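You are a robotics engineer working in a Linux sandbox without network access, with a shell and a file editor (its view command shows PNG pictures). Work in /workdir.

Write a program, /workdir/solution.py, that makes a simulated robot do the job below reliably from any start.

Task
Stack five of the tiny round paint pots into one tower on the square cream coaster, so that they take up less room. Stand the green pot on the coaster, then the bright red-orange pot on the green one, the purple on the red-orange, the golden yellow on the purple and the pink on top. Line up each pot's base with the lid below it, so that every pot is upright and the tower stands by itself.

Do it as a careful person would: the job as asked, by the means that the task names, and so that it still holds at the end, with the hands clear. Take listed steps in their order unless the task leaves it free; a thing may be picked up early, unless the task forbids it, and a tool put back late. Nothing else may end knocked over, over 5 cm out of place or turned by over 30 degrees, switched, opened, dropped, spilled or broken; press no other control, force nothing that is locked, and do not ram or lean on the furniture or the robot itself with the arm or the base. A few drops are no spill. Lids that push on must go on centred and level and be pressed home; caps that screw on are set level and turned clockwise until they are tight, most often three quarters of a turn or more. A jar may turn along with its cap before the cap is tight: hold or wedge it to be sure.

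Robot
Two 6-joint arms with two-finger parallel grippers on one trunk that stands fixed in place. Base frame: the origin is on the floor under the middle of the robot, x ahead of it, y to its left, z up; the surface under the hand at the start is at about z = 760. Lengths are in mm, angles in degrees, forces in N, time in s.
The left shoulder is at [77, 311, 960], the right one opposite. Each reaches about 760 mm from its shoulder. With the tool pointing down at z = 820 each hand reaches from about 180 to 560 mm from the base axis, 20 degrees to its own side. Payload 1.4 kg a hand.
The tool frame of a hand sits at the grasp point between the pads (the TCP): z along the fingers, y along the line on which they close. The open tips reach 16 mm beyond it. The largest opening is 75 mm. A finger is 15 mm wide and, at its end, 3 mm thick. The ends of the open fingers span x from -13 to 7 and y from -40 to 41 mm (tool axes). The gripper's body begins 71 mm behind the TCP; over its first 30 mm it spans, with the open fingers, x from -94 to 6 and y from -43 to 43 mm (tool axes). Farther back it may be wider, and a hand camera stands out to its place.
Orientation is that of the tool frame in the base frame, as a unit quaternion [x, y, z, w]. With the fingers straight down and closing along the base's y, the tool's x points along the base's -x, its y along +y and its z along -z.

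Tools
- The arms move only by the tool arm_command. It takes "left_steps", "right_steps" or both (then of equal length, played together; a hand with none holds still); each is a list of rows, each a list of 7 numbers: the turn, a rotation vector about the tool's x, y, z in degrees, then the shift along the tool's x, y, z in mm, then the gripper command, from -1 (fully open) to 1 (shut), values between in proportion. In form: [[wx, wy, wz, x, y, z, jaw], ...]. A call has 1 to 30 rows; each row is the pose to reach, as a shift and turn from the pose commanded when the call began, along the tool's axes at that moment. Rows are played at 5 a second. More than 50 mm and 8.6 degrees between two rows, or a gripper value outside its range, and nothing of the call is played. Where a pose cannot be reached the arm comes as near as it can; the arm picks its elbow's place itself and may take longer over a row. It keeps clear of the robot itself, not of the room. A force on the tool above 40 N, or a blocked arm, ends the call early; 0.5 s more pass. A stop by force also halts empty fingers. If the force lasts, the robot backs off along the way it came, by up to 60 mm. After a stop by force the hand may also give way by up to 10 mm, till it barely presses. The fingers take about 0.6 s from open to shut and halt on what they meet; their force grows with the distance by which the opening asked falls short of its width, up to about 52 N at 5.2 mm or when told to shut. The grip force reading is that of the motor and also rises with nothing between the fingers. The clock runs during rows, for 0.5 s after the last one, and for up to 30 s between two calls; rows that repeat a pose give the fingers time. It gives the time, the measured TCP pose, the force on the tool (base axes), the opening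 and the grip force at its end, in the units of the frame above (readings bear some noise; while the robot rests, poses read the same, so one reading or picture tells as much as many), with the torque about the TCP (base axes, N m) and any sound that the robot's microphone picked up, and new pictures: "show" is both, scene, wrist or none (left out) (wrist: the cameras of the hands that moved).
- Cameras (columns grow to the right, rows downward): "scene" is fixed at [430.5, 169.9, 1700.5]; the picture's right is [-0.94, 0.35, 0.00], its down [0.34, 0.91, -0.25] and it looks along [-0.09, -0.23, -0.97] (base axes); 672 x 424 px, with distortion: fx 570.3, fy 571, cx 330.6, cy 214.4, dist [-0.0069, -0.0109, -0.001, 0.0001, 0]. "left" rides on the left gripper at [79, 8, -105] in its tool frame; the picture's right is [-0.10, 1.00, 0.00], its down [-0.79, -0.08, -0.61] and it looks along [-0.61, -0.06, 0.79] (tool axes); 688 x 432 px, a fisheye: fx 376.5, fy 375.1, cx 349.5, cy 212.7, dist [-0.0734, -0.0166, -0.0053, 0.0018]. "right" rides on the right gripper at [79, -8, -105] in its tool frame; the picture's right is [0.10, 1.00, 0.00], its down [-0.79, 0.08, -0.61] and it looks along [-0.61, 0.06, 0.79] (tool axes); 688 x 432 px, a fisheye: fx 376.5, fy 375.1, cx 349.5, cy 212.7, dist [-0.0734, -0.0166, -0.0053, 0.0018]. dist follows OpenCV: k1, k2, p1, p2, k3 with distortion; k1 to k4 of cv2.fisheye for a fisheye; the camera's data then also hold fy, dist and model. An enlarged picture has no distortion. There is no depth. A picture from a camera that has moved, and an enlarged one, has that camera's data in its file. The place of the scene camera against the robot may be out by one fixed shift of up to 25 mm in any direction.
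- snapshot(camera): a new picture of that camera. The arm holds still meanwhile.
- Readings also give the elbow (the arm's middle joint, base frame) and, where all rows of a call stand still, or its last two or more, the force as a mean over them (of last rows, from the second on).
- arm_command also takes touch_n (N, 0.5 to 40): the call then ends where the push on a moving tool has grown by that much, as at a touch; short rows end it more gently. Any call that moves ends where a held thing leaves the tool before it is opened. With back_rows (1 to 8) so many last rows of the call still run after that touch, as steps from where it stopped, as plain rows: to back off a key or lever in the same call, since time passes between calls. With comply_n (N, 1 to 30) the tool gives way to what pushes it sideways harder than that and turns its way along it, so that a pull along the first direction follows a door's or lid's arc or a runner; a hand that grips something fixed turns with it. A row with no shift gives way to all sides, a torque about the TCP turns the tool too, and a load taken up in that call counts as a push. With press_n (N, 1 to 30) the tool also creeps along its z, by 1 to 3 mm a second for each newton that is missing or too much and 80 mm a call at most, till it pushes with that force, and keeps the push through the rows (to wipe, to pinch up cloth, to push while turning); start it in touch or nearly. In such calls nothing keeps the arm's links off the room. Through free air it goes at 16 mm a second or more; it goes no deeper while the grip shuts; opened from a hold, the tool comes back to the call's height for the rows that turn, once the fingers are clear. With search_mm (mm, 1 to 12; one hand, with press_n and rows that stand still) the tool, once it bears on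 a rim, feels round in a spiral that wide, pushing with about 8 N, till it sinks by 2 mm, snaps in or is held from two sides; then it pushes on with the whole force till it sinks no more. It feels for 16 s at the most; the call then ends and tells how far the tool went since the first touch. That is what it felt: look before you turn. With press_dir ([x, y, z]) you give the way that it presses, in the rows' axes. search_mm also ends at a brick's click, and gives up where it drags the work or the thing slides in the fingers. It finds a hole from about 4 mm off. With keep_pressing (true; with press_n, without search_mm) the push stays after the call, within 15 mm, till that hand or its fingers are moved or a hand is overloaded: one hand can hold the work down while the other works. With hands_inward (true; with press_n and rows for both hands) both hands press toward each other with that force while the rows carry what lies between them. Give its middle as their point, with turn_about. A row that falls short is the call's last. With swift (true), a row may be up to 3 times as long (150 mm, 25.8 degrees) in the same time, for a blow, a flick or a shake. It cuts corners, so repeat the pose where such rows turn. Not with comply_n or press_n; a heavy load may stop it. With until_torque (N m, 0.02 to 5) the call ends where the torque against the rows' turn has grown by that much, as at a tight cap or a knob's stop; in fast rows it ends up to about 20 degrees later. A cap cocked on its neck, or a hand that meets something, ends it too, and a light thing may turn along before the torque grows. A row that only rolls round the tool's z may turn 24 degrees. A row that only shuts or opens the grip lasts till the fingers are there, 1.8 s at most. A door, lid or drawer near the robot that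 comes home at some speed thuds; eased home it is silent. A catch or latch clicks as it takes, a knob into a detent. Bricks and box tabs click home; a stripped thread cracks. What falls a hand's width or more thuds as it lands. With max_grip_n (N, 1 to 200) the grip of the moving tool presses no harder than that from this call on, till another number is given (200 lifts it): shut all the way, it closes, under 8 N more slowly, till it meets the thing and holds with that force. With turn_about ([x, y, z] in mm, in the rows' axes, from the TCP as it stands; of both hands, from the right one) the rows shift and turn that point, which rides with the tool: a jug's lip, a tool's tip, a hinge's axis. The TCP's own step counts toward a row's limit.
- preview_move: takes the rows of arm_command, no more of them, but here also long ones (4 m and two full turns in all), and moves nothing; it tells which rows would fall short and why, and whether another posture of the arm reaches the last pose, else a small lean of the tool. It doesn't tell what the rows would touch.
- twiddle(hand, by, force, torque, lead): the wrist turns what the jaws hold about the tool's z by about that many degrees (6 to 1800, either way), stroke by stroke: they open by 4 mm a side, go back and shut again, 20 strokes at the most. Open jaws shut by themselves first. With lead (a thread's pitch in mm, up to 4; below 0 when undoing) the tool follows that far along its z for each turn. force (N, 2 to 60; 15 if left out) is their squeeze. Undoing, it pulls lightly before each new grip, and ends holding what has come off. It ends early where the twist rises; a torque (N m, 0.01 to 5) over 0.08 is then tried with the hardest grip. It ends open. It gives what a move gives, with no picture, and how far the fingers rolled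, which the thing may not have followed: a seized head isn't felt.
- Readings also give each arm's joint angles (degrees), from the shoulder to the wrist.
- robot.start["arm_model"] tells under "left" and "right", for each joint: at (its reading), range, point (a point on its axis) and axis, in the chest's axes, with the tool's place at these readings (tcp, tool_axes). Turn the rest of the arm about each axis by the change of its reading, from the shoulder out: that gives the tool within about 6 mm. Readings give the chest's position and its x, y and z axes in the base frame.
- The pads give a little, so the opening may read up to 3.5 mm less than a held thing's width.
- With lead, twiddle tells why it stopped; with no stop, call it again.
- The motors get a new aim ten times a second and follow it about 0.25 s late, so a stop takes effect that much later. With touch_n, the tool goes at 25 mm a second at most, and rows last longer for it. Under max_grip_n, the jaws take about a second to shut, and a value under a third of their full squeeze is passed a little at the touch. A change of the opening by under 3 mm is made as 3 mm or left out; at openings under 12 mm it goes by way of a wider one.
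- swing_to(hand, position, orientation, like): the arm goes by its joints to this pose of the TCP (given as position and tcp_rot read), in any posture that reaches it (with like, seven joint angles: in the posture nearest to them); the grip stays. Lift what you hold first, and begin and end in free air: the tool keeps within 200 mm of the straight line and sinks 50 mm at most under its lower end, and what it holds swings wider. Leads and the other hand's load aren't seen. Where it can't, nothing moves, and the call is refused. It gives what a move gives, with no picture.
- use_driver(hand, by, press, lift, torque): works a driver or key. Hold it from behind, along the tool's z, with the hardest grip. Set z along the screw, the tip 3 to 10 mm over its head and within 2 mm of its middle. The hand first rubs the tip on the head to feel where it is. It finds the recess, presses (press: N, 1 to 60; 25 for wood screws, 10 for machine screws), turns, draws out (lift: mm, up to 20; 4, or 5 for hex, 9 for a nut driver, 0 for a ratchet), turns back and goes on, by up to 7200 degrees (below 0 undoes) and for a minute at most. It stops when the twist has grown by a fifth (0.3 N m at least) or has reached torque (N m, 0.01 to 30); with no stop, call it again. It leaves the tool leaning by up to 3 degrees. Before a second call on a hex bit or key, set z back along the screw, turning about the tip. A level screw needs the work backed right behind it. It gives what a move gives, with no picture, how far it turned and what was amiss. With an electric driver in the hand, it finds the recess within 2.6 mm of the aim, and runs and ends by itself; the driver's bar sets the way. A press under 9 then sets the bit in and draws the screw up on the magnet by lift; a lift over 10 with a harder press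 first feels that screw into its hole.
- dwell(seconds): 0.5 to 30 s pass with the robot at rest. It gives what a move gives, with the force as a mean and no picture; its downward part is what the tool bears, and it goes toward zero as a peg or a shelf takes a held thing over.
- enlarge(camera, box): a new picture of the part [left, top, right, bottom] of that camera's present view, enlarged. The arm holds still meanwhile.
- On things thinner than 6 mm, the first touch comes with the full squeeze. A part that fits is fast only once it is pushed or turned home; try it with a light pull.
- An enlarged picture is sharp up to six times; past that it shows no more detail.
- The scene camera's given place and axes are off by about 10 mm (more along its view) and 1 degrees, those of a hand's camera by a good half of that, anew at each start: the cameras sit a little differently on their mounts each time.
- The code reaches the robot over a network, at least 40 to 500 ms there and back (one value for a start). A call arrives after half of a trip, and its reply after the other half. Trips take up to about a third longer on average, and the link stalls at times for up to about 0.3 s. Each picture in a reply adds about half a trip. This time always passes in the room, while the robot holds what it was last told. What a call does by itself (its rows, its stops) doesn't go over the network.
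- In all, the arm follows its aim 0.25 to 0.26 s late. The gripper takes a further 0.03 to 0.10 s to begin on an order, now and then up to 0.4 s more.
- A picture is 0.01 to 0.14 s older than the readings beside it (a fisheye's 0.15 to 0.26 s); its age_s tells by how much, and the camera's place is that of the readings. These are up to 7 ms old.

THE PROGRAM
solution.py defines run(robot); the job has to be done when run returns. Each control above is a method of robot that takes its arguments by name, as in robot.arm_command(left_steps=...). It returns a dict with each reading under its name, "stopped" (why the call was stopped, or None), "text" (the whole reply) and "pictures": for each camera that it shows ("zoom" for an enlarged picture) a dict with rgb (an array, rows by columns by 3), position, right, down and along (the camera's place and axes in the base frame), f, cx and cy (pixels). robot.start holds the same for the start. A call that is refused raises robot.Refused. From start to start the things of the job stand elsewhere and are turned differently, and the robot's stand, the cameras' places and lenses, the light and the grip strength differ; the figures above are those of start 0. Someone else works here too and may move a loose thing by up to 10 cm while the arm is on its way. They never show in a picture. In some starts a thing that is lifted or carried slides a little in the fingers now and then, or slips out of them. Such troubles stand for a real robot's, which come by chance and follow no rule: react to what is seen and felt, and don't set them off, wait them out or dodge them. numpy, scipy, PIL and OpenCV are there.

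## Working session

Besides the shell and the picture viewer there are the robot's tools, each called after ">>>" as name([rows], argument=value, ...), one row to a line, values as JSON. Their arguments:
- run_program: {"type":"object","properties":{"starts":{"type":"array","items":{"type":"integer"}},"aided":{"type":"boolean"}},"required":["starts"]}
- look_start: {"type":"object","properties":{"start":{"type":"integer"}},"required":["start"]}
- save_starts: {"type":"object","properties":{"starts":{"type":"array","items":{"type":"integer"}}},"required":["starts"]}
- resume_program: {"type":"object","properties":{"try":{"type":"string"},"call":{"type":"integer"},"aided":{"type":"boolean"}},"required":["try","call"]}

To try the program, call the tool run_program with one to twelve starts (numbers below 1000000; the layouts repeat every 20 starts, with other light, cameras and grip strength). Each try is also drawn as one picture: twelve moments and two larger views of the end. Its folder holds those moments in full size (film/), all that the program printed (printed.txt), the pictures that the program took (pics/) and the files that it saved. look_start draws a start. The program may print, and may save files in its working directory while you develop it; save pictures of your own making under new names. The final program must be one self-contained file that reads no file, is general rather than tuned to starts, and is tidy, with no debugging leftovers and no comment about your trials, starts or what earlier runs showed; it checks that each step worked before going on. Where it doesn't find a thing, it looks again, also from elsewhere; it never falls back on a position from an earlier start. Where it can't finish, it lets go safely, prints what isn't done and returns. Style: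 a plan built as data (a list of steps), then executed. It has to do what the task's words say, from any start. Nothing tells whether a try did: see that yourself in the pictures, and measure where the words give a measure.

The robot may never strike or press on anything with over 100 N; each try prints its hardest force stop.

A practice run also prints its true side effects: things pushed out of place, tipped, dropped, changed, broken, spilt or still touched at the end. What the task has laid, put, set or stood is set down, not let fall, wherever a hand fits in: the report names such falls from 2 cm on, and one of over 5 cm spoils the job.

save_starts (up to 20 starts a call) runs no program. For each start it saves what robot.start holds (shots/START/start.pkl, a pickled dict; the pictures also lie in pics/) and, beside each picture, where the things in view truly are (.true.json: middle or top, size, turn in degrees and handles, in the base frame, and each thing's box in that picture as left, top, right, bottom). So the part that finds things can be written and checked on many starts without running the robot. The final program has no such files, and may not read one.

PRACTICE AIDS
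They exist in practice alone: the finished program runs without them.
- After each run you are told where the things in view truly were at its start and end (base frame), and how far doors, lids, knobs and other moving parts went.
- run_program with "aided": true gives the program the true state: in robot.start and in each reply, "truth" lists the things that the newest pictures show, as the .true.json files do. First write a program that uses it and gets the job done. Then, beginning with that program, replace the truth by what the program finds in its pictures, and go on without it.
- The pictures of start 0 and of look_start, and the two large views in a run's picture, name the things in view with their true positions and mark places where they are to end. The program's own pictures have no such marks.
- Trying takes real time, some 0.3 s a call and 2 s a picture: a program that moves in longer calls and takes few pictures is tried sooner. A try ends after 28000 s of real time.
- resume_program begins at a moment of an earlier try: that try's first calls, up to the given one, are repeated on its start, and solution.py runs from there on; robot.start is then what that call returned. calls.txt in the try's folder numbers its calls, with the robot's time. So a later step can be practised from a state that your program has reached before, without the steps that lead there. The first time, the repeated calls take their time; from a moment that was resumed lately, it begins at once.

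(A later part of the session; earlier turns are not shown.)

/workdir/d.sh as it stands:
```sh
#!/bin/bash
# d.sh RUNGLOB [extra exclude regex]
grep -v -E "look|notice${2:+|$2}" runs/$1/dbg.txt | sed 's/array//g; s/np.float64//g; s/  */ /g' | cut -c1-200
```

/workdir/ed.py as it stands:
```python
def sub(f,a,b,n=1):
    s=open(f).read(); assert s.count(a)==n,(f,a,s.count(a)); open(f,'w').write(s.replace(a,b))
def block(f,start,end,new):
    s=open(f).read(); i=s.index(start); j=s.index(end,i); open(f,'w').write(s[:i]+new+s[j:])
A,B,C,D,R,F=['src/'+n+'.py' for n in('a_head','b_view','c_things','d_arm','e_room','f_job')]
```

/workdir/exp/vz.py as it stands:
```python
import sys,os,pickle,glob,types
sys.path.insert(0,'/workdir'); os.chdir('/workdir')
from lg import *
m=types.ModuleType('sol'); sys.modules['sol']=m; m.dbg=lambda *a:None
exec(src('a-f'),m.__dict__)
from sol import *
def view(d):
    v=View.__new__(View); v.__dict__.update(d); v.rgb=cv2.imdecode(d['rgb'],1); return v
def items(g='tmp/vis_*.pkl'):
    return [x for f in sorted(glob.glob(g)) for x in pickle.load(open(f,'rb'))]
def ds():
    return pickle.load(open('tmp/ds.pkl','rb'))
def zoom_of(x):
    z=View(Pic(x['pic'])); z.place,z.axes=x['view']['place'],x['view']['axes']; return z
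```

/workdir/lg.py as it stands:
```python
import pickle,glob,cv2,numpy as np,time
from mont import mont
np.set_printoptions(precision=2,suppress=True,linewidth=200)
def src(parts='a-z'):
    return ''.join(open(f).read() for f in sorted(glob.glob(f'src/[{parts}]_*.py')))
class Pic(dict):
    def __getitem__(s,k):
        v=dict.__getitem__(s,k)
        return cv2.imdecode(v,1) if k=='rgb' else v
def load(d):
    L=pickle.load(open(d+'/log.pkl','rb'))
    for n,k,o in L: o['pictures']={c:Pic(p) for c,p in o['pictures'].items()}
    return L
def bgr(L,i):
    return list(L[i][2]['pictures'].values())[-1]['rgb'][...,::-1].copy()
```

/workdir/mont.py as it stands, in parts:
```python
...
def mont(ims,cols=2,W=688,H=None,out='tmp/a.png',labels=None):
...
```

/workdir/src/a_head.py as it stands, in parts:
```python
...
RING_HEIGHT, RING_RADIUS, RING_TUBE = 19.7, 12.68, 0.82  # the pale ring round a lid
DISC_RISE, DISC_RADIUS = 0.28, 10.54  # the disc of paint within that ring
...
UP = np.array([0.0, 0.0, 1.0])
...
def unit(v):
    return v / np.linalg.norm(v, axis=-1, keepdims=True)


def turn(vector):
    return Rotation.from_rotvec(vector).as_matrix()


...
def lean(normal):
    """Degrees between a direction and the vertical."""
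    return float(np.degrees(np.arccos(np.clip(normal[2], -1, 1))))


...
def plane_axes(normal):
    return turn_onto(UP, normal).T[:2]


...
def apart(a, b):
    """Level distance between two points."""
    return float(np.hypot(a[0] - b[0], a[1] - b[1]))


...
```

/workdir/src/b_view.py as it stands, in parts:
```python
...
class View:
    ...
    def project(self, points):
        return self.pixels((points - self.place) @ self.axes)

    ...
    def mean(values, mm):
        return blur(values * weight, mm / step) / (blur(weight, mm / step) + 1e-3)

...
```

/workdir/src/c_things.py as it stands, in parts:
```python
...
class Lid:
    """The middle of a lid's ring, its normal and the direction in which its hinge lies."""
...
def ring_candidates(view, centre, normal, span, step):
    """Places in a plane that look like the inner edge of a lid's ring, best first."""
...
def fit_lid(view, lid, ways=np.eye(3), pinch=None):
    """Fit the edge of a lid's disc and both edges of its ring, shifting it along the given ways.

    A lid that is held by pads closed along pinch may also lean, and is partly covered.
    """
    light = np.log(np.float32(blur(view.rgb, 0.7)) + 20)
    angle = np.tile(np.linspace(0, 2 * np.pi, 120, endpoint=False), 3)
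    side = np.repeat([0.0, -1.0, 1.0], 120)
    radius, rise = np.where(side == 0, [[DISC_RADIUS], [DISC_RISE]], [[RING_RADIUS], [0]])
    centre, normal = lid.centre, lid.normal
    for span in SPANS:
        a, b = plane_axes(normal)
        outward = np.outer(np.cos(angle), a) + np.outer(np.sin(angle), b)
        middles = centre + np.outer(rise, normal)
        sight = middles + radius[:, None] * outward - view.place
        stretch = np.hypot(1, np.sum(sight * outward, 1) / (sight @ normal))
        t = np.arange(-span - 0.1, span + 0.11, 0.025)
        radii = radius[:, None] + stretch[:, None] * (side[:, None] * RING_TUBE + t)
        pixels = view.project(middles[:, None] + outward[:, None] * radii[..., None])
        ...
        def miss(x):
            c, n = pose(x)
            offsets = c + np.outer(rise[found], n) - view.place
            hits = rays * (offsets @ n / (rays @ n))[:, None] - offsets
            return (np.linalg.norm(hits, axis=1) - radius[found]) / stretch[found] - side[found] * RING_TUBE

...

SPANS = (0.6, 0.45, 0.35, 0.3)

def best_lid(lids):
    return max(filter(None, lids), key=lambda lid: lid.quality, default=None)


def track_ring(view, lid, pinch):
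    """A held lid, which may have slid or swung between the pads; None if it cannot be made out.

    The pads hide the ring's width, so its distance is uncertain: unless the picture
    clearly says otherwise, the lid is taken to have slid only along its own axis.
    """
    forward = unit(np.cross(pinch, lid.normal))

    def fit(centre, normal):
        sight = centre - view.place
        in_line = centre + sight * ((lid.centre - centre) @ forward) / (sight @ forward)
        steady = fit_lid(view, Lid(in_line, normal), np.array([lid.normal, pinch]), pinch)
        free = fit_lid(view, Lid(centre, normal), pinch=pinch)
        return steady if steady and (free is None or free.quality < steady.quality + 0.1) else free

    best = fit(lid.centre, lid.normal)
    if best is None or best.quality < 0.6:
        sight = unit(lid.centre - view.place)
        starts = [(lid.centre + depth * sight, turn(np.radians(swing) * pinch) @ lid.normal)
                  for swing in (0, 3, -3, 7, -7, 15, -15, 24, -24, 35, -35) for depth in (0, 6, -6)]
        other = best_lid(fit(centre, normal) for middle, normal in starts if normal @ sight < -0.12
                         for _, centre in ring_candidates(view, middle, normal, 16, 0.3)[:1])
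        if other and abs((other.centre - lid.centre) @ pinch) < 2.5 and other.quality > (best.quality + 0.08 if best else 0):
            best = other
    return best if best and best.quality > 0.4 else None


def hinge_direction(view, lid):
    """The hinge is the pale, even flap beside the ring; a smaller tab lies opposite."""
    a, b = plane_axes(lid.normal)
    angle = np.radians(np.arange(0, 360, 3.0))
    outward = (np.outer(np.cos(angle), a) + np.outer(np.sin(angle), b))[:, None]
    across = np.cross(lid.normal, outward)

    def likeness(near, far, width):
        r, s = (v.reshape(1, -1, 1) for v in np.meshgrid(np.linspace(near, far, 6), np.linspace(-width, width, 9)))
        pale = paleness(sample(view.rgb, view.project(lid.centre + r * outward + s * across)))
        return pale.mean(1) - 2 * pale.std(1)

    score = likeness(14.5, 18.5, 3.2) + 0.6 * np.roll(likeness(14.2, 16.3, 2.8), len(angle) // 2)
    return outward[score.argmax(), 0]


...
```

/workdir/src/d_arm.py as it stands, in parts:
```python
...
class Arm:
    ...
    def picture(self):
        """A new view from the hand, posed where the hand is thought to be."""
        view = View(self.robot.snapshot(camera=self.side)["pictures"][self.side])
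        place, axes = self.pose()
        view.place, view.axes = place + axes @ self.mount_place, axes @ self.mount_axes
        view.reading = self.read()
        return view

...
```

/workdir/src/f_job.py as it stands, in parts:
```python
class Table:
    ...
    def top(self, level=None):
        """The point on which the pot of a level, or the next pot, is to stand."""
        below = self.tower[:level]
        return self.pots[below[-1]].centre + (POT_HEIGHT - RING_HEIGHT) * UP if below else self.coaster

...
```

```bash
cd /workdir/exp; cat > d5.py <<'E'
from vz import *
import sol
V=ds(); R=[]; S=[]
def free(x,start=None):
    z=zoom_of(x); r=x['result']; p,A=x['pose']
    best=None
    for dd in (0,):
        l=Lid(r['centre']+dd*unit(r['centre']-z.place),r['normal'])
        for _ in range(2): l=l and fit_lid(z,l,pinch=A[:,1])
        best=best_lid([best,l])
    return best
for k,x in enumerate(V[:-1]):
    y=V[k+1]
    if x['kind']=='held' and x['result'] and y['kind']=='measure' and y['span']==14 and y['i']-x['i']>2 and y['result'] and y['run']==x['run'] and x['run']>'018':
        p,A=x['pose']; f=unit(-A[:,0]*[1,1,0]); B=np.array([f,np.cross(UP,f),UP])
        fin=fit_lid(zoom_of(y),Lid(y['result']['centre'],UP)).centre-19.7*UP
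        n=free(x); r=x['result']
        j=k; seq=[]
        while V[j]['kind']=='held' or V[j]['span']==14:
            if V[j]['kind']=='held' and V[j]['result'] and len(seq)<4:
                l=free(V[j]); q,C=V[j]['pose']
                if l: seq.append((l.base-q)@C)
            j-=1
        R.append([lean(-A[:,2]),*(B@(fin-(r['centre']-19.7*r['normal'])))[:2],*(B@(fin-n.base))[:2],n.quality,lean(n.normal),np.std(np.array(seq)@A.T@f)])
        if R[-1][0]>25: print(x['run'],x['i'],x['name'][:5],np.array(R[-1]))
R=np.array(R)
for lo,hi in((0,10),(10,25),(25,34),(34,45)):
    a=R[(R[:,0]>=lo)&(R[:,0]<hi)]; print(lo,hi,len(a),a.mean(0),a.std(0))
E
time python3 d5.py
```

```text
018_start18 227 pink [27.59 -1.03  0.24 -0.85  0.13  0.7   0.26  0.05]
018_start19 115 red-o [27.47 -1.82 -0.1  -1.73 -0.09  0.66  0.58  0.09]
018_start23 104 red-o [38.36 -1.31  0.01 -0.18 -0.02  0.64  1.33  1.22]
018_start23 224 pink [35.    0.78 -0.26 -0.35  0.17  0.59  1.14  0.07]
018_start24 122 red-o [34.8  -0.02  0.13  0.09  0.13  0.59  1.27  0.09]
018_start24 245 pink [34.77  0.32 -0.02 -3.08  0.08  0.44  0.72  1.17]
019_start40 101 red-o [27.1  -3.3   0.87 -2.77  0.91  0.7   0.57  0.05]
019_start41 138 red-o [38.31 -1.01 -0.1  -5.91 -0.28  0.49  0.56  1.12]
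019_start42 120 red-o [34.64 -1.56  0.3   0.54  0.38  0.58  1.18  0.18]
019_start42 156 purpl [27.45 -0.82 -1.05 -1.13 -1.03  0.71  0.48  0.1 ]
019_start42 187 yello [27.67 -0.83  0.05 -0.93  0.17  0.71  0.24  0.09]
019_start42 223 pink [30.95 -1.29  0.17 -0.63  0.1   0.57  0.83  0.03]
019_start43 105 red-o [38.52 -2.12  0.04 -0.39  0.09  0.59  1.4   0.51]
019_start43 215 pink [34.9  -0.44  0.12 -0.58  0.1   0.63  0.89  0.05]
019_start44 103 red-o [33.28 -1.27  1.66 -0.53  1.73  0.46  0.33  4.  ]
019_start44 211 pink [35.02 -1.63 -0.1  -1.06 -0.06  0.63  0.73  0.03]
019_start46 65 green [27.89  0.27  0.15  0.12  0.14  0.68  0.14  0.13]
019_start46 105 red-o [30.98 -0.24  0.06  0.25  0.17  0.49  0.67  0.2 ]
019_start46 142 purpl [34.53 -2.55  0.36 -1.24  0.13  0.55  0.83  0.12]
019_start46 197 yello [30.86 -1.34  0.22 -1.26  0.09  0.57  0.62  0.06]
019_start46 244 pink [30.68 -1.75  0.37 -1.68  0.33  0.59  0.92  0.11]
019_start47 126 red-o [34.76 -0.46 -0.11 -0.36 -0.19  0.52  0.09  0.19]
019_start48 110 red-o [38.73 -3.11  0.12 -3.71  0.16  0.51  0.45  1.  ]
019_start48 300 pink [37.53 -2.    0.02 -0.53  0.02  0.61  1.38  0.12]
0 10 33 [ 1.06  0.12 -0.02  0.   -0.03  0.83  0.35  0.05] [1.37 0.45 0.54 0.24 0.54 0.02 0.22 0.03]
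10 25 24 [18.54 -0.25 -0.   -0.25  0.    0.79  0.3   0.05] [3.32 0.57 0.26 0.37 0.27 0.03 0.19 0.04]
25 34 11 [29.27 -1.22  0.24 -1.01  0.24  0.62  0.51  0.45] [2.02 0.88 0.63 0.82 0.64 0.09 0.24 1.12]
34 45 13 [36.14 -1.16  0.04 -1.29  0.06  0.57  0.92  0.45] [1.72 1.11 0.16 1.77 0.16 0.06 0.39 0.47]
real	0m25.104s
user	0m23.832s
sys	0m1.483s
```

```bash
cd /workdir/exp; cat > d6.py <<'E'
from vz import *
V=ds(); ims=[]
for run,i in [a.split(':') for a in sys.argv[1:]]:
    x=[x for x in V if x['run']==run and x['i']==int(i)][0]; z=zoom_of(x); r=x['result']; p,A=x['pose']; s=unit(r['centre']-z.place); out=[]
    for dd in (-6,-3,0,3,6):
        l=Lid(r['centre']+dd*s,r['normal'])
        for _ in range(2): l=l and fit_lid(z,l,pinch=A[:,1])
        out.append(l and (round(float((l.centre-r['centre'])@s),1),round(float(l.quality),2)))
    print(run,i,out)
    im=z.rgb[...,::-1].copy(); a=np.radians(np.arange(0,360,8)); u,v=plane_axes(r['normal']); o=np.outer(np.cos(a),u)+np.outer(np.sin(a),v)
    for q in z.project(r['centre']+DISC_RISE*r['normal']+DISC_RADIUS*o): cv2.circle(im,tuple(int(t) for t in q),1,(255,255,0),-1)
    c=z.project(r['centre']).astype(int); ims.append(im[max(0,c[1]-230):c[1]+110,max(0,c[0]-220):c[0]+220])
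mont(ims,3,W=520,labels=sys.argv[1:])
E
python3 d6.py 019_start41:138 018_start24:245 019_start48:110 019_start44:103 019_start40:101 019_start46:142
```

```text
019_start41 138 [(4.9, 0.49), (4.7, 0.49), (4.8, 0.49), (5.0, 0.49), (-0.3, 0.6)]
018_start24 245 [(3.8, 0.44), (3.8, 0.45), (3.4, 0.44), (3.9, 0.44), (3.7, 0.43)]
019_start48 110 [(0.5, 0.51), (0.4, 0.52), (0.6, 0.51), (0.5, 0.52), (0.5, 0.51)]
019_start44 103 [(4.4, 0.35), (3.5, 0.39), (-0.7, 0.46), (2.1, 0.43), (-0.0, 0.6)]
019_start40 101 [(-0.3, 0.69), (-0.3, 0.69), (-0.3, 0.7), (-0.3, 0.69), (-0.3, 0.69)]
019_start46 142 [(-1.2, 0.55), (-1.2, 0.55), (-1.2, 0.55), (-1.2, 0.55), (-1.2, 0.55)]
```

View /workdir/tmp/a.png

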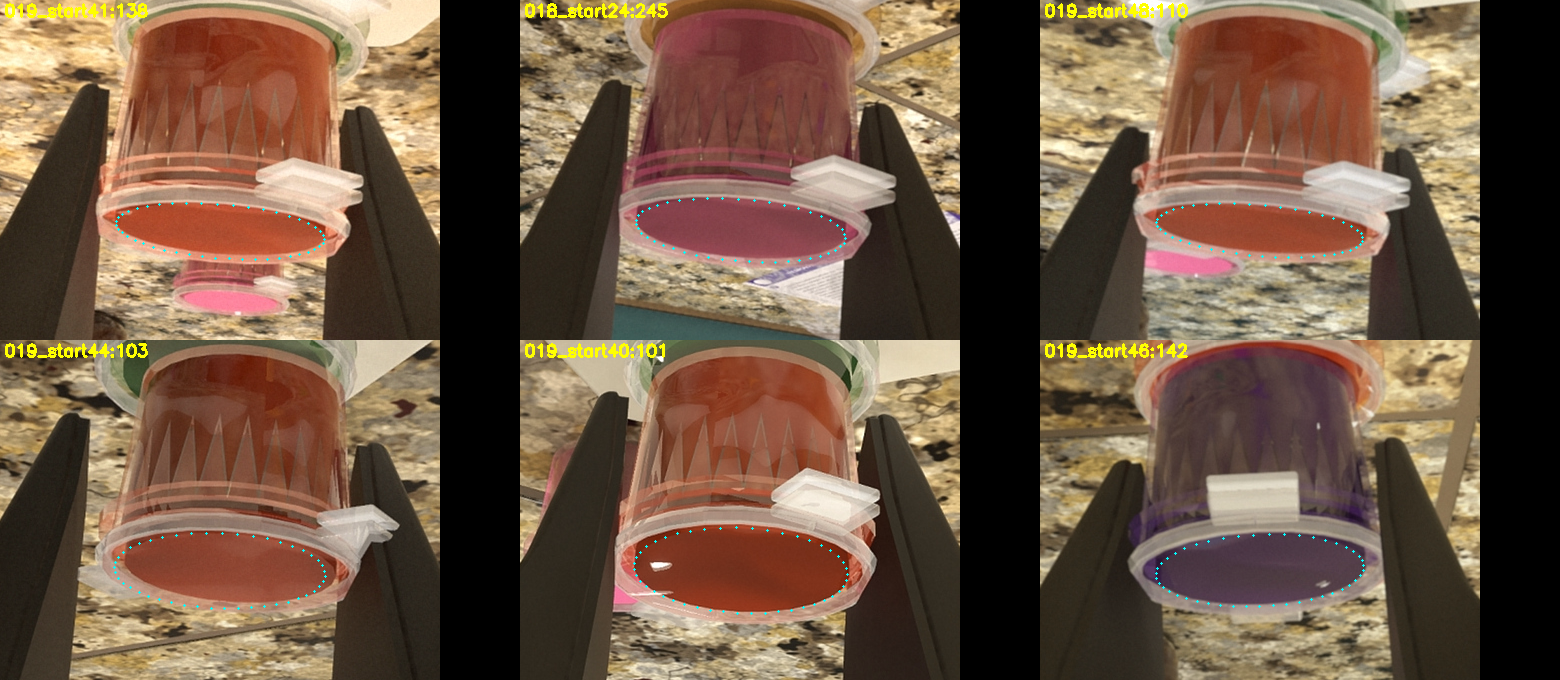

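```bash
cd /workdir; python3 - <<'E'
from ed import *
sub(C,"free.quality < steady.quality + 0.1)","free.quality < steady.quality + PREF)")
sub(C,"best.quality < 0.6:","best.quality < GOOD:")
sub(C,"best.quality + 0.08 if best","best.quality + BETTER if best")
sub(C,"SPANS = (0.6, 0.45, 0.35, 0.3)\n","SPANS = (0.6, 0.45, 0.35, 0.3)\nPREF, GOOD, BETTER = 0.1, 0.6, 0.08\n")
E
cd exp; cat > d7.py <<'E'
from vz import *
import sol
V=ds(); seqs=[]
for k,x in enumerate(V[:-1]):
    y=V[k+1]
    if x['kind']=='held' and x['result'] and y['kind']=='measure' and y['span']==14 and y['i']-x['i']>2 and y['result'] and y['run']==x['run'] and x['run']>'018' and lean(-x['pose'][1][:,2])>25:
        j=k
        while V[j]['kind']=='held' or V[j]['span']==14: j-=1
        s=[v for v in V[j:k+1] if v['kind']=='held']; s=s[:2]+s[2:][-2:]
        seqs.append((s,fit_lid(zoom_of(y),Lid(y['result']['centre'],UP)).centre-19.7*UP))
for par in eval(sys.argv[1]):
    sol.PREF,sol.GOOD,sol.BETTER=par; R=[]; t=time.time()
    for s,fin in seqs:
        h=Lid(s[0]['before']['centre'],s[0]['before']['normal'])
        for x in s:
            p,A=x['pose']; l=track_ring(zoom_of(x),Lid(p+A@h.centre,A@h.normal),A[:,1])
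            if l: h=Lid((l.centre-p)@A,l.normal@A)
        f=unit(-A[:,0]*[1,1,0]); R.append([(fin-p-A@h.base)@f,(fin-p-A@h.base)@np.cross(UP,f),l.quality if l else 0])
    R=np.array(R); print(par,round(time.time()-t),R.mean(0),R.std(0)); print(R[:,0].round(1)); print(R[:,2])
E
(python3 d7.py '[(0.1,0.6,0.08),(0.03,0.66,0.02)]' > ../tmp/o1.txt &  python3 d7.py '[(-1,0.66,0.0),(0.0,0.66,0.0)]' > ../tmp/o2.txt; wait); cat ../tmp/o1.txt ../tmp/o2.txt
```

```text
(0.1, 0.6, 0.08) 117 [-0.   -0.03  0.6 ] [3.17 0.57 0.06]
[-0.9 -1.7 -1.   1.1  0.4  0.7 -2.7 -0.5  1.3 -0.7 -0.7 -1.  -1.8 -0.1 -0.4 -1.3  0.3 -0.2 -0.8 -1.1 -1.5 -0.5 14.5 -1.6]
[0.69 0.66 0.6  0.56 0.58 0.56 0.7  0.6  0.52 0.71 0.71 0.58 0.55 0.62 0.61 0.62 0.68 0.47 0.57 0.56 0.57 0.53 0.5  0.59]
(0.03, 0.66, 0.02) 149 [-0.63  0.07  0.62] [0.69 0.31 0.05]
[-0.9 -1.7 -0.2 -0.2 -0.2 -0.4 -2.7 -0.5  0.8 -0.7 -0.7 -1.  -0.5 -0.1 -0.4 -1.3  0.3  0.1 -0.8 -1.  -1.5 -0.2 -0.7 -0.6]
[0.69 0.66 0.64 0.6  0.58 0.57 0.7  0.6  0.58 0.71 0.71 0.58 0.58 0.62 0.61 0.62 0.68 0.54 0.62 0.58 0.57 0.58 0.57 0.6 ]
(-1, 0.66, 0.0) 153 [-0.69  0.08  0.62] [0.71 0.31 0.05]
[-0.9 -1.7 -0.2 -0.3  0.1 -0.5 -2.7 -0.2  0.5 -1.1 -0.9 -0.6 -0.4 -0.6 -0.1 -1.1  0.1  0.1 -1.3 -1.2 -1.7 -0.2 -0.9 -0.6]
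[0.7  0.66 0.63 0.59 0.59 0.57 0.69 0.6  0.59 0.71 0.71 0.58 0.59 0.63 0.61 0.63 0.69 0.56 0.57 0.59 0.59 0.58 0.59 0.62]
(0.0, 0.66, 0.0) 147 [-0.69  0.07  0.62] [0.68 0.31 0.05]
[-0.9 -1.7 -0.4 -0.1  0.1 -0.4 -2.8 -0.1  0.5 -1.1 -0.9 -0.7 -0.3 -0.6 -0.3 -1.1  0.1 -0.3 -0.8 -1.2 -1.6 -0.2 -0.9 -0.6]
[0.7  0.66 0.65 0.61 0.6  0.57 0.7  0.6  0.59 0.71 0.71 0.58 0.6  0.63 0.62 0.64 0.69 0.55 0.61 0.59 0.59 0.58 0.59 0.62]
```

```bash
cd /workdir; python3 - <<'E'
from ed import *
sub(C,"SPANS = (0.6, 0.45, 0.35, 0.3)\nPREF, GOOD, BETTER = 0.1, 0.6, 0.08\n","")
sub(C,"for span in SPANS:","for span in (0.6, 0.45, 0.35, 0.3):")
block(C,"def track_ring(","def hinge_direction(",'''def track_lid(view, lid, pinch):
    """A held lid, which may have slid or swung between the pads; None if it cannot be made out."""
    sight = unit(lid.centre - view.place)
    fits = [fit_lid(view, lid, pinch=pinch)]
    if fits[0] is None or fits[0].quality < 0.66:
        normals = turn(np.outer(np.radians([0, 3, -3, 7, -7, 15, -15, 24, -24, 35, -35]), pinch)) @ lid.normal
        fits += [fit_lid(view, Lid(centre, normal), pinch=pinch)
                 for normal in normals[normals @ sight < -0.12] for depth in (0, 5, -5)
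                 for _, centre in ring_candidates(view, lid.centre + depth * sight, normal, 16, 0.3)[:1]]
    fits = [fit for fit in fits if fit and fit.quality > 0.4 and abs((fit.centre - lid.centre) @ pinch) < 4]
    return max(fits, key=lambda fit: fit.quality - 0.008 * np.linalg.norm(fit.centre - lid.centre), default=None)


''')
sub(F,"track_ring(","track_lid(")
sub(D,'''        """A new view from the hand, posed where the hand is thought to be."""
''','''        """A new view from the hand once it has settled, posed where the hand is thought to be."""
        self.reply = self.robot.dwell(seconds=0.5)
''')
E
cd exp; sed -i 's/track_ring/track_lid/' d7.py; python3 d7.py '[(0,0,0)]' > ../tmp/o1.txt & cat > d8.py <<'E'
from vz import *
V=ds(); R=[]; top=None
for x in V:
    if x['kind']=='measure' and x['result'] and x['span']==14: top=fit_lid(zoom_of(x),Lid(x['result']['centre'],UP))
    if x['kind']=='held' and x['tower'] and x['result'] and x['run']>'018' and top and apart(top.centre,x['top'])<6:
        base=x['result']['centre']-RING_HEIGHT*x['result']['normal']; miss=base-x['top']
        if np.hypot(*miss[:2])<5 and miss[2]<9:
            z=zoom_of(x); places=[top.centre,*(p for _,p in ring_candidates(z,top.centre,UP,6,0.35)[:2])]
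            f=[fit_lid(z,Lid(p,UP),plane_axes(UP)) for p in places]; b=best_lid(f)
            wrong=best_lid(fit_lid(z,Lid(top.centre+o,UP),plane_axes(UP)) for o in np.array([[4,0,0],[-4,0,0],[0,4,0],[0,-4,0],[3,3,0],[-3,3,0]]))
            R.append([lean(-x['pose'][1][:,2]),b.quality if b else 0,apart(b.centre,top.centre) if b else 9,wrong.quality if wrong and apart(wrong.centre,b.centre)>1.5 else 0])
            if R[-1][1]<0.3 or R[-1][2]>1.2: print(x['run'],x['i'],np.array(R[-1]),miss)
R=np.array(R); print(len(R)); print(np.percentile(R,[0,2,10,50,90,98,100],axis=0))
E
python3 d8.py; wait; cat ../tmp/o1.txt
```

```text
018_start19 220 [23.98  0.6   1.27  0.22] [-0.81 -1.42  3.5 ]
018_start19 232 [23.76  0.56  1.27  0.25] [-0.81 -0.81  1.51]
018_start24 165 [16.62  0.55  1.46  0.22] [ 2.14 -1.1   6.32]
019_start40 141 [0.43 0.78 1.29 0.23] [-1.62  2.33 -0.27]
019_start40 230 [1.58 0.45 1.21 0.22] [2.23 2.22 4.51]
019_start40 236 [1.67 0.38 1.5  0.21] [-1.95 -1.83  1.51]
019_start44 140 [15.66  0.62  1.61  0.  ] [-0.42 -0.17  7.44]
019_start45 152 [0.96 0.39 2.61 0.17] [-3.16 -1.3   3.57]
019_start45 155 [1.14 0.33 1.5  0.18] [-1.4   0.37  0.62]
019_start45 158 [1.77 0.23 1.01 0.14] [2.68 2.14 7.68]
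019_start45 312 [6.29 0.28 0.68 0.17] [-0.9   1.17  3.07]
019_start45 330 [6.18 0.31 1.33 0.15] [-0.1   0.06  4.68]
019_start45 444 [0.63 0.45 1.76 0.14] [-1.17 -0.12  4.56]
019_start45 494 [2.21 0.42 2.19 0.21] [-0.6  -0.75  2.  ]
019_start46 234 [30.86  0.33  7.42  0.2 ] [ 0.25 -0.77  1.47]
019_start47 193 [17.1   0.44  2.02  0.  ] [ 0.77 -0.95  0.01]
226
[[ 0.04  0.23  0.01  0.  ]
 [ 0.27  0.33  0.03  0.14]
 [ 0.5   0.4   0.06  0.17]
 [16.25  0.52  0.19  0.23]
 [35.09  0.61  0.74  0.28]
 [38.62  0.64  1.69  0.31]
 [38.73  0.78  7.42  0.35]]
(0, 0, 0) 85 [-0.28  0.01  0.62] [2.12 0.44 0.06]
[-0.9 -1.7 -0.2 -0.3  0.  -0.4 -2.8 -0.2  0.5 -1.1 -0.9 -0.6  9.3 -0.6 -0.1 -1.1  0.1  0.1 -1.3 -1.2 -1.7 -0.2 -0.9 -0.5]
[0.7  0.66 0.63 0.64 0.6  0.57 0.69 0.6  0.58 0.71 0.71 0.58 0.48 0.64 0.61 0.63 0.69 0.55 0.57 0.59 0.59 0.59 0.59 0.62]
```

```bash
cd /workdir; ./d.sh 019_start46 'held|setting' | awk '/STEP carry \[.pink/{f=1} f' | cut -c1-120; cd exp; cat > d9.py <<'E'
from vz import *
V=ds(); s=[x for x in V if x['run']=='019_start43' and x['kind']=='held' and 80<x['i']<106]
h=Lid(s[0]['before']['centre'],s[0]['before']['normal']); print(h)
for x in s[:2]+s[2:][-2:]:
    p,A=x['pose']; z=zoom_of(x); lid=Lid(p+A@h.centre,A@h.normal); pinch=A[:,1]; sight=unit(lid.centre-z.place)
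    normals = turn(np.outer(np.radians([0, 3, -3, 7, -7]), pinch)) @ lid.normal
    fits = [fit_lid(z,lid,pinch=pinch)]+[fit_lid(z, Lid(centre, normal), pinch=pinch) for normal in normals[normals @ sight < -0.12] for depth in (0, 5, -5) for _, centre in ring_candidates(z, lid.centre + depth * sight, normal, 16, 0.3)[:1]]
    print(x['i'],[f and (float(((f.centre-lid.centre)@sight).round(1)),round(float(f.quality),2)) for f in fits])
    l=track_lid(z,lid,pinch); h=Lid((l.centre-p)@A,l.normal@A); print(h.centre,h.normal,l.quality)
E
python3 d9.py
```

```text
[224] STEP carry ['pink']
[228] measure None (([568.89, -27.91, 851.69]), ([0.83, 0.29, 3.9 ]), 0.71, 'yellow')
[228] STEP stack ['pink']
[231] lower 14.0 [ 0. -1.35 14.05] [-6.9, -4.0, -2.3]
[234] below (0.33, ([-6.38, -3.18, 0. ]))
[238] measure None (([567.99, -28.24, 847.69]), ([-0.9 , -0.33, -4.01]), 0.69, 'yellow')
[241] lower 14.0 [ 1.56 -0.22 16.22] [2.0, 1.7, 0.4]
[244] below (0.58, ([-0.24, -0.44, 0. ]))
[244] lower 5.0 [-0.23 -0.01 0.93] [-8.6, -4.2, -2.1]
[246] STEP check ['pink']
[248] measure None (([565.92, -29.19, 867.96]), ([-1.83, -0.51, 0.27]), 0.79, 'pink')
[248] CHECK pink [-1.83 -0.51 0.27]
[248] STEP clear []
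Lid(centre=array([-2.82,  0.  ,  6.36]), normal=array([-0.64, -0.  , -0.77]), hinge=None, quality=0.0)
89 [(1.7, 0.25), (-10.9, 0.49), (-10.9, 0.48), (-16.9, 0.51), (-17.3, 0.42), (-5.4, 0.41), (-16.8, 0.51), (0.4, 0.33), (-0.7, 0.35), (2.7, 0.34)]
[ 5.96  0.99 -0.81] [-0.64 -0.01 -0.77] 0.49044585987261147
92 [(0.3, 0.49), (0.3, 0.5), (0.3, 0.49), (-5.8, 0.51), (0.3, 0.49), (6.4, 0.42), (0.2, 0.5), (-28.7, 0.38), (-28.5, 0.45), (5.0, 0.28), (-2.5, 0.39), (-24.6, 0.4), (-26.3, 0.39), (-29.2, 0.39)]
[ 5.84  0.86 -0.48] [-0.65 -0.   -0.76] 0.5031847133757962
102 [(-0.1, 0.51), (-0.1, 0.51), (10.7, 0.46), (0.2, 0.48), (-22.3, 0.36), (8.9, 0.38), (-20.8, 0.39), (3.3, 0.46), (-26.8, 0.39), (-32.1, 0.35)]
[ 5.79  0.82 -0.64] [-0.64  0.   -0.77] 0.5096153846153846
105 [(-0.2, 0.48), (-0.2, 0.48), (-0.7, 0.46), (-7.2, 0.48), (-0.5, 0.46), (6.9, 0.46), (0.1, 0.46), (-30.3, 0.31), (-23.1, 0.34), (-9.8, 0.37), (-7.3, 0.42), (0.2, 0.46), (-10.4, 0.41), (-22.7, 0.32), (-27.5, 0.34)]
[ 5.86  0.67 -0.87] [-0.63 -0.04 -0.77] 0.47770700636942676
```

```bash
cd /workdir; python3 - <<'E'
from ed import *
block(C,"def track_lid(","def hinge_direction(",'''def track_lid(view, lid, pinch):
    """A held lid, which may have slid down or swung between the pads; None if it cannot be made out."""
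    sight, forward = unit(lid.centre - view.place), np.cross(pinch, lid.normal)

    def fit(centre, normal):
        found = fit_lid(view, Lid(centre, normal), pinch=pinch)
        if found is None or found.quality < 0.4:
            return None
        moved, swing = found.centre - lid.centre, abs(found.normal @ forward)
        return found if abs(moved @ pinch) < 4 and abs(moved @ forward) < 4 + 12 * swing else None

    best = fit(lid.centre, lid.normal)
    for enough, swings in ((0.66, [0, 3, -3]), (0.55, [7, -7, 12, -12]), (0.5, [18, -18, 26, -26, 35, -35])):
        if best is None or best.quality < enough:
            normals = turn(np.outer(np.radians(swings), pinch)) @ lid.normal
            starts = [(centre, normal) for normal in normals[normals @ sight < -0.12] for slide in range(-2, 10, 2)
                      for _, centre in ring_candidates(view, lid.centre - slide * lid.normal, normal, 8, 0.3)[:1]]
            best = best_lid([best, *(fit(*start) for start in starts)])
    return best


''')
E
cd exp; python3 d7.py '[(0,0,0)]' > ../tmp/o1.txt & cd /workdir/exp; cat > d10.py <<'E'
from vz import *
V=[x for x in ds() if x['kind']=='held' and x['result']]; rng=np.random.default_rng(0); R=[]; t=time.time()
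for k in rng.choice(len(V),70,replace=False):
    x=V[k]; z=zoom_of(x); r=x['result']; p,A=x['pose']; ref=track_lid(z,Lid(r['centre'],r['normal']),A[:,1])
    if not ref: print('none',x['run'],x['i']); continue
    sl,sw,la=rng.uniform(0,7),rng.choice([0,0,4,-4,10,-10,20,-20]),rng.uniform(-1.5,1.5)
    n=turn(np.radians(sw)*A[:,1])@ref.normal; c=ref.centre-3*ref.normal+(3+sl)*n+la*A[:,1]+rng.uniform(-2,2)*np.cross(A[:,1],n)
    l=track_lid(z,Lid(c,n),A[:,1]); e=np.linalg.norm(l.base-ref.base) if l else -1
    R.append(e)
    if not 0<=e<0.8: print(x['run'],x['i'],round(lean(-A[:,2])),round(sl,1),sw,round(la,1),'err',round(e,1),ref.quality,l and l.quality)
print(np.percentile(R,[50,90]),time.time()-t)
E
python3 d10.py; wait; cat ../tmp/o1.txt
```

```text
015_start6 124 31 0.5 -20 -0.5 err 4.4 0.6401273885350318 0.5477707006369427
019_start40 95 28 1.0 -10 0.5 err 2.9 0.7083333333333334 0.5544871794871795
018_start24 76 0 7.0 20 0.8 err 1.0 0.8694267515923567 0.554140127388535
019_start42 156 27 5.5 -20 0.9 err 4.0 0.7070063694267515 0.5636942675159236
015_start6 207 34 2.7 -20 -0.1 err 7.3 0.6146496815286624 0.5127388535031847
018_start24 162 16 2.7 -10 -0.2 err 1.3 0.8375796178343949 0.554140127388535
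[0.02 0.22] 82.17496943473816
(0, 0, 0) 62 [-0.68  0.07  0.62] [0.71 0.31 0.05]
[-0.9 -1.8 -0.1 -0.3  0.2 -0.4 -2.7 -0.1  0.5 -1.1 -0.9 -0.7 -0.4 -0.6 -0.2 -1.1  0.1  0.  -1.2 -1.2 -1.7 -0.4 -0.8 -0.6]
[0.69 0.66 0.63 0.59 0.6  0.57 0.69 0.6  0.59 0.71 0.71 0.58 0.59 0.64 0.61 0.63 0.69 0.52 0.57 0.59 0.6  0.53 0.59 0.61]
```

```bash
cd /workdir && ls && wc -l src/*.py && cat src/a_head.py src/b_view.py
```

```text
an1.py
an2.py
an3.py
an4.py
an5.py
an6.py
an7.py
an8.py
build.py
calls.py
d.sh
devwrap.py
e1.py
e2.py
ed.py
exp
explore_base.py
fin.py
kin.py
lg.py
lid.py
mont.py
pics
runs
shots
solution.py
src
src_old1
src_old2
src_old3
start0
t1.py
t2.py
t3.py
t4.py
t5.py
tmp
tr.py
v.py
vo.py
   98 src/a_head.py
  213 src/b_view.py
  205 src/c_things.py
  218 src/d_arm.py
   51 src/e_room.py
  537 src/f_job.py
 1322 total
"""Stack five paint pots into one tower on the square coaster.

The joints are soft and their readings are some millimetres out, so the hands are
steered by sight. The scene camera maps the grain of the table; a hand camera finds
its own true pose on that map; and the pale ring round each lid gives the pose of a
pot, standing or held. Lengths are in mm.
"""
from collections import Counter
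from dataclasses import dataclass
from itertools import combinations

import cv2
import numpy as np
from scipy.optimize import least_squares
from scipy.spatial.transform import Rotation

ORDER = ("green", "red-orange", "purple", "yellow", "pink")
HUES = {"green": 120, "red-orange": 15, "purple": 272, "yellow": 40, "pink": 335}

TABLE_Z = 760.0
WORK_AREA = np.array([[190.0, -340.0], [800.0, 340.0]])
COASTER_SIDE, COASTER_HEIGHT = 70.0, 8.0
CLUTTER_HEIGHT = 130.0  # taken for whatever else stands on the table
POT_HEIGHT = 20.0
RING_HEIGHT, RING_RADIUS, RING_TUBE = 19.7, 12.68, 0.82  # the pale ring round a lid
DISC_RISE, DISC_RADIUS = 0.28, 10.54  # the disc of paint within that ring

FULL_OPENING, PICK_OPENING, RELEASE_OPENING = 75.0, 46.0, 56.0
GRIP_FORCE = 18.0
CRUISE_Z, HOVER = 925.0, 40.0
FINGER_APEX = np.array([7.0, 1.2, 16.0])  # tool frame; y counts from the inner face
GRIP_POINT = np.array([-2.0, 0.0, 6.0])  # where the lid's middle sits in the tool frame
TIP_POINT = np.array([-5.0, 0.0, 11.0])  # and where it sits when the arm is at full stretch
UP = np.array([0.0, 0.0, 1.0])


class Trouble(Exception):
    """A step did not work."""


# ---------------------------------------------------------------- geometry

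def unit(v):
    return v / np.linalg.norm(v, axis=-1, keepdims=True)


def turn(vector):
    return Rotation.from_rotvec(vector).as_matrix()


def turn_vector(matrix):
    return Rotation.from_matrix(matrix).as_rotvec()


def wrap(angle, period=360.0):
    return (angle + period / 2) % period - period / 2


def lean(normal):
    """Degrees between a direction and the vertical."""
    return float(np.degrees(np.arccos(np.clip(normal[2], -1, 1))))


def turn_onto(a, b):
    """The least rotation that takes the direction a to b."""
    axis = np.cross(a, b)
    size = np.linalg.norm(axis)
    return turn(axis / (size + 1e-12) * np.arctan2(size, a @ b))


def plane_axes(normal):
    return turn_onto(UP, normal).T[:2]


def tool_axes(heading, tilt):
    """A hand with a level closing line, its fingers leaning by tilt toward heading."""
    angles = np.stack(np.broadcast_arrays(heading, 180.0 - np.asarray(tilt)), -1)
    return Rotation.from_euler("ZY", angles, degrees=True).as_matrix()


def heading_of(direction):
    return np.degrees(np.arctan2(direction[..., 1], direction[..., 0]))


def between(first, last, count):
    """Poses evenly spaced from one pose (left out) to another."""
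    share = np.arange(1, count + 1)[:, None] / count
    return first[0] + share * (last[0] - first[0]), turn(share * turn_vector(last[1] @ first[1].T)) @ first[1]


def apart(a, b):
    """Level distance between two points."""
    return float(np.hypot(a[0] - b[0], a[1] - b[1]))


def point(xy, z):
    return np.array([xy[0], xy[1], z], float)


# ---------------------------------------------------------------- pictures

def sample(image, pixels, how=cv2.INTER_LINEAR):
    return cv2.remap(image, np.float32(pixels), None, how, borderMode=cv2.BORDER_REPLICATE)


def blur(image, sigma):
    return cv2.GaussianBlur(image, (0, 0), sigma)


def grey(rgb):
    return cv2.cvtColor(rgb, cv2.COLOR_RGB2GRAY)


def level_grid(corner, shape, step, z):
    column, row = np.meshgrid(np.arange(shape[1]), np.arange(shape[0]))
    return np.stack([corner[0] + column * step, corner[1] + row * step, np.full(row.shape, z)], -1)


class View:
    """A picture with its lens and its pose (axes: right, down and along as columns)."""

    def __init__(self, picture):
        self.rgb = np.ascontiguousarray(picture["rgb"], np.uint8)
        self.size = np.array(self.rgb.shape[1::-1])
        self.focal = np.array([picture["f"], picture.get("fy", picture["f"])], float)
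        self.middle = np.array([picture["cx"], picture["cy"]], float)
        self.fisheye = picture.get("model") == "fisheye"
        self.dist = np.array(picture.get("dist", np.zeros(5)), float)
        told = np.array([picture["right"], picture["down"], picture["along"]]).T
        self.axes = Rotation.from_matrix(told).as_matrix()
        self.place = np.array(picture["position"], float)
        self.reading = None  # of the hand that took it

    def pixels(self, rays):
        x, y, z = np.moveaxis(rays, -1, 0)
        k = self.dist
        if self.fisheye:
            r = np.hypot(x, y) + 1e-9
            t = np.minimum(np.arctan2(r, z), 1.4)
            s = t * np.polyval([*k[::-1], 1], t * t) / r
            x, y = x * s, y * s
        else:
            x, y = x / np.maximum(z, 1e-3), y / np.maximum(z, 1e-3)
            r = np.minimum(x * x + y * y, 1.5)
            s = np.polyval([k[4], k[1], k[0], 1], r)
            x, y = (x * s + 2 * k[2] * x * y + k[3] * (r + 2 * x * x),
                    y * s + 2 * k[3] * x * y + k[2] * (r + 2 * y * y))
        return np.stack([x, y], -1) * self.focal + self.middle

    def project(self, points):
        return self.pixels((points - self.place) @ self.axes)

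    def rays(self, pixels):
        """Unit rays in the camera's own axes."""
        flat = ((np.asarray(pixels, float) - self.middle) / self.focal).reshape(-1, 1, 2)
        undistort = cv2.fisheye.undistortPoints if self.fisheye else cv2.undistortPoints
        flat = undistort(flat, np.eye(3), self.dist).reshape(-1, 2)
        return unit(np.c_[flat, np.ones(len(flat))])

    def holds(self, pixels, edge=2):
        inside = np.all((pixels > edge) & (pixels < self.size - 1 - edge), -1)
        if self.fisheye:
            inside &= np.linalg.norm((pixels - self.middle) / self.focal, axis=-1) < 0.88
        return inside

    def flatten(self, centre, normal, span, step):
        """A square of a plane as seen face on: its picture, its points and which are in view."""
        a, b = plane_axes(normal)
        t = np.arange(-span, span + step / 2, step)
        points = centre + t[None, :, None] * a + t[:, None, None] * b
        pixels = self.project(points)
        fineness = step * self.focal[0] / np.linalg.norm(centre - self.place)
        rgb = blur(self.rgb, 0.4 * fineness) if fineness > 1.5 else self.rgb
        return sample(rgb, pixels), points, self.holds(pixels)

    def box_round(self, centre, radius):
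        """The square of this picture that shows a ball, kept within the picture."""
        half = np.clip(self.focal[0] * radius / np.linalg.norm(centre - self.place), 55, 200)
        u, v = np.clip(self.project(centre), half, self.size - half)
        return [int(u - half), int(v - half), int(u + half), int(v + half)]


def grain(image, valid, step):
    """The speckle of a top view, with light and shade taken out."""
    weight = np.float32(valid)

    def mean(values, mm):
        return blur(values * weight, mm / step) / (blur(weight, mm / step) + 1e-3)

    light = np.log(np.float32(image) + 12)
    speckle = mean(light, 0.6) - mean(light, 4.0)
    return speckle / np.sqrt(np.abs(mean(speckle**2, 6.0)) + 4e-4) * weight


def top_view(view, points, step, coarsest=2.3):
    """The speckle that a view shows at a grid of table points, their pixels and which are sharp enough."""
    pixels = view.project(points)
    coarseness = np.sum((points - view.place)**2, -1) / (view.place[2] - TABLE_Z) / view.focal[0]
    valid = view.holds(pixels) & (coarseness < coarsest)
    image = grey(view.rgb)
    if view.fisheye:
        fingers = np.uint8(cv2.dilate(image, np.ones((5, 5))) < 0.42 * np.percentile(image, 75))
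        fingers = cv2.dilate(cv2.erode(fingers, np.ones((9, 9))), np.ones((21, 21)))
        valid &= sample(fingers, pixels) == 0
        image = blur(image, 0.8 * step)
    return grain(sample(image, pixels, cv2.INTER_CUBIC), valid, step), pixels, valid


class TableMap:
    """The table's speckle seen from above. Its frame is the one that all places are kept in."""

    def __init__(self, views):
        self.step = 0.5
        self.corner = WORK_AREA[0] - 70
        shape = tuple(((WORK_AREA[1] + 70 - self.corner) / self.step).astype(int)[::-1])
        self.speckle = np.zeros(shape, np.float32)
        self.known = np.zeros(shape, bool)
        for view in views:
            self.extend(view)

    def extend(self, view):
        """Add what a view shows of the parts not mapped yet."""
        points = level_grid(self.corner, self.known.shape, self.step, TABLE_Z)
        speckle, _, valid = top_view(view, points, self.step)
        self.speckle = np.where(self.known, self.speckle, speckle)
        self.known |= valid

    def rescale(self, factor, about):
        self.corner = about[:2] + factor * (self.corner - about[:2])
        self.step *= factor

    def _matches(self, view, skip, patch, search):
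        """Pixels of a view and the table points whose surroundings look the same."""
        step = self.step * skip
        reach = np.clip(3 * (view.place[2] - TABLE_Z), 220, 340)
        first = np.maximum(0, (view.place[:2] - reach - self.corner) / self.step).astype(int)
        last = np.maximum(0, (view.place[:2] + reach - self.corner) / self.step).astype(int)
        part = self.speckle[first[1]:last[1], first[0]:last[0]]
        half, slack = int(patch / step), int(np.ceil(search / step))
        rim = half + slack
        pixels, places = [], []
        if min(part.shape) > (2 * rim + 4) * skip:
            part = np.ascontiguousarray(blur(part, 0.4 * skip)[::skip, ::skip])
            points = level_grid(self.corner + first * self.step, part.shape, step, TABLE_Z)
            seen, source, valid = top_view(view, points, step)
            whole = cv2.erode(np.uint8(valid), np.ones((2 * half - 1,) * 2, np.uint8))
            stride = max(3, int(np.sqrt(whole.sum() / 450)))
            for i, j in np.argwhere(whole[rim:-rim - 1:stride, rim:-rim - 1:stride]) * stride + rim:
                fit = cv2.matchTemplate(part[i - rim:i + rim + 1, j - rim:j + rim + 1],
                                        seen[i - half:i + half + 1, j - half:j + half + 1],
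                                        cv2.TM_CCOEFF_NORMED)
                _, best, _, (x, y) = cv2.minMaxLoc(fit)
                if best > 0.4 and 0 < x < 2 * slack and 0 < y < 2 * slack:
                    before, after = fit[[y, y - 1], [x - 1, x]], fit[[y, y + 1], [x + 1, x]]
                    peak = np.array([x, y]) + (after - before) / (2 * (2 * best - before - after) + 1e-9)
                    pixels.append(source[i, j])
                    places.append(points[i, j] + point((peak - slack) * step, 0))
        return np.reshape(pixels, (-1, 2)), np.reshape(places, (-1, 3))

    def _align(self, view, skip, patch, search, tolerance):
        """Move a view's pose onto the map; returns the matches that agree with it."""
        pixels, places = self._matches(view, skip, patch, search)
        if len(pixels) < 15:
            return pixels[:0], places[:0]
        rays = view.rays(pixels)
        _, agree = cv2.findHomography(places[:, :2] - places[:, :2].mean(0), rays[:, :2] / rays[:, 2:],
                                      cv2.RANSAC, tolerance, maxIters=4000)
        if agree is None or agree.sum() < 12:
            return pixels[:0], places[:0]
        agree = agree.ravel() > 0

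        def miss(x):
            told = rays @ (turn(x[:3] / 100) @ view.axes).T
            return (unit(places - view.place - x[3:]) - told) * view.focal[0]

        x = least_squares(lambda x: miss(x)[agree].ravel(), np.zeros(6), loss="soft_l1", f_scale=0.3).x
        if np.linalg.norm(x[:3]) > 25 or np.linalg.norm(x[3:]) > 70:
            return pixels[:0], places[:0]
        good = np.linalg.norm(miss(x), axis=1) < 1.2
        view.axes, view.place = turn(x[:3] / 100) @ view.axes, view.place + x[3:]
        return pixels[good], places[good]

    def locate(self, view):
        """Correct a hand camera's pose. Returns the matches used, or None if it is lost."""
        axes, place = view.axes, view.place
        for search, nudge in ((14, (0, 0)), (45, (0, 0)), (45, (5, 0)), (45, (-5, 0)), (45, (0, 5)), (45, (0, -5))):
            view.axes, view.place = turn(np.radians([*nudge, 0])) @ axes, place
            self._align(view, 2, 12, search, 0.02)
            if len(self._align(view, 2, 10, 6, 0.008)[0]) < 40:
                continue
            pixels, places = self._align(view, 1, 8, 1.5, 0.004)
            if len(pixels) >= 60:
                return pixels, places
        view.axes, view.place = axes, place
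        return None


def scene_camera_turn(scene_place, sightings):
    """The turn of the scene camera that makes its map agree best with hand-camera views."""
    def miss(x):
        misses = []
        for (view, pixels, places), move in zip(sightings, x[2:].reshape(-1, 6)):
            rays = (places - scene_place) @ turn([x[0] / 100, x[1] / 100, 0]).T
            true = scene_place + rays * (TABLE_Z - scene_place[2]) / rays[:, 2:]
            seen = (true - view.place - move[3:]) @ turn(move[:3] / 100) @ view.axes
            misses.append((view.pixels(seen) - pixels).ravel())
        return np.concatenate(misses)

    x = least_squares(miss, np.zeros(2 + 6 * len(sightings)), loss="soft_l1", f_scale=0.2).x
    return turn([x[0] / 100, x[1] / 100, 0])
```

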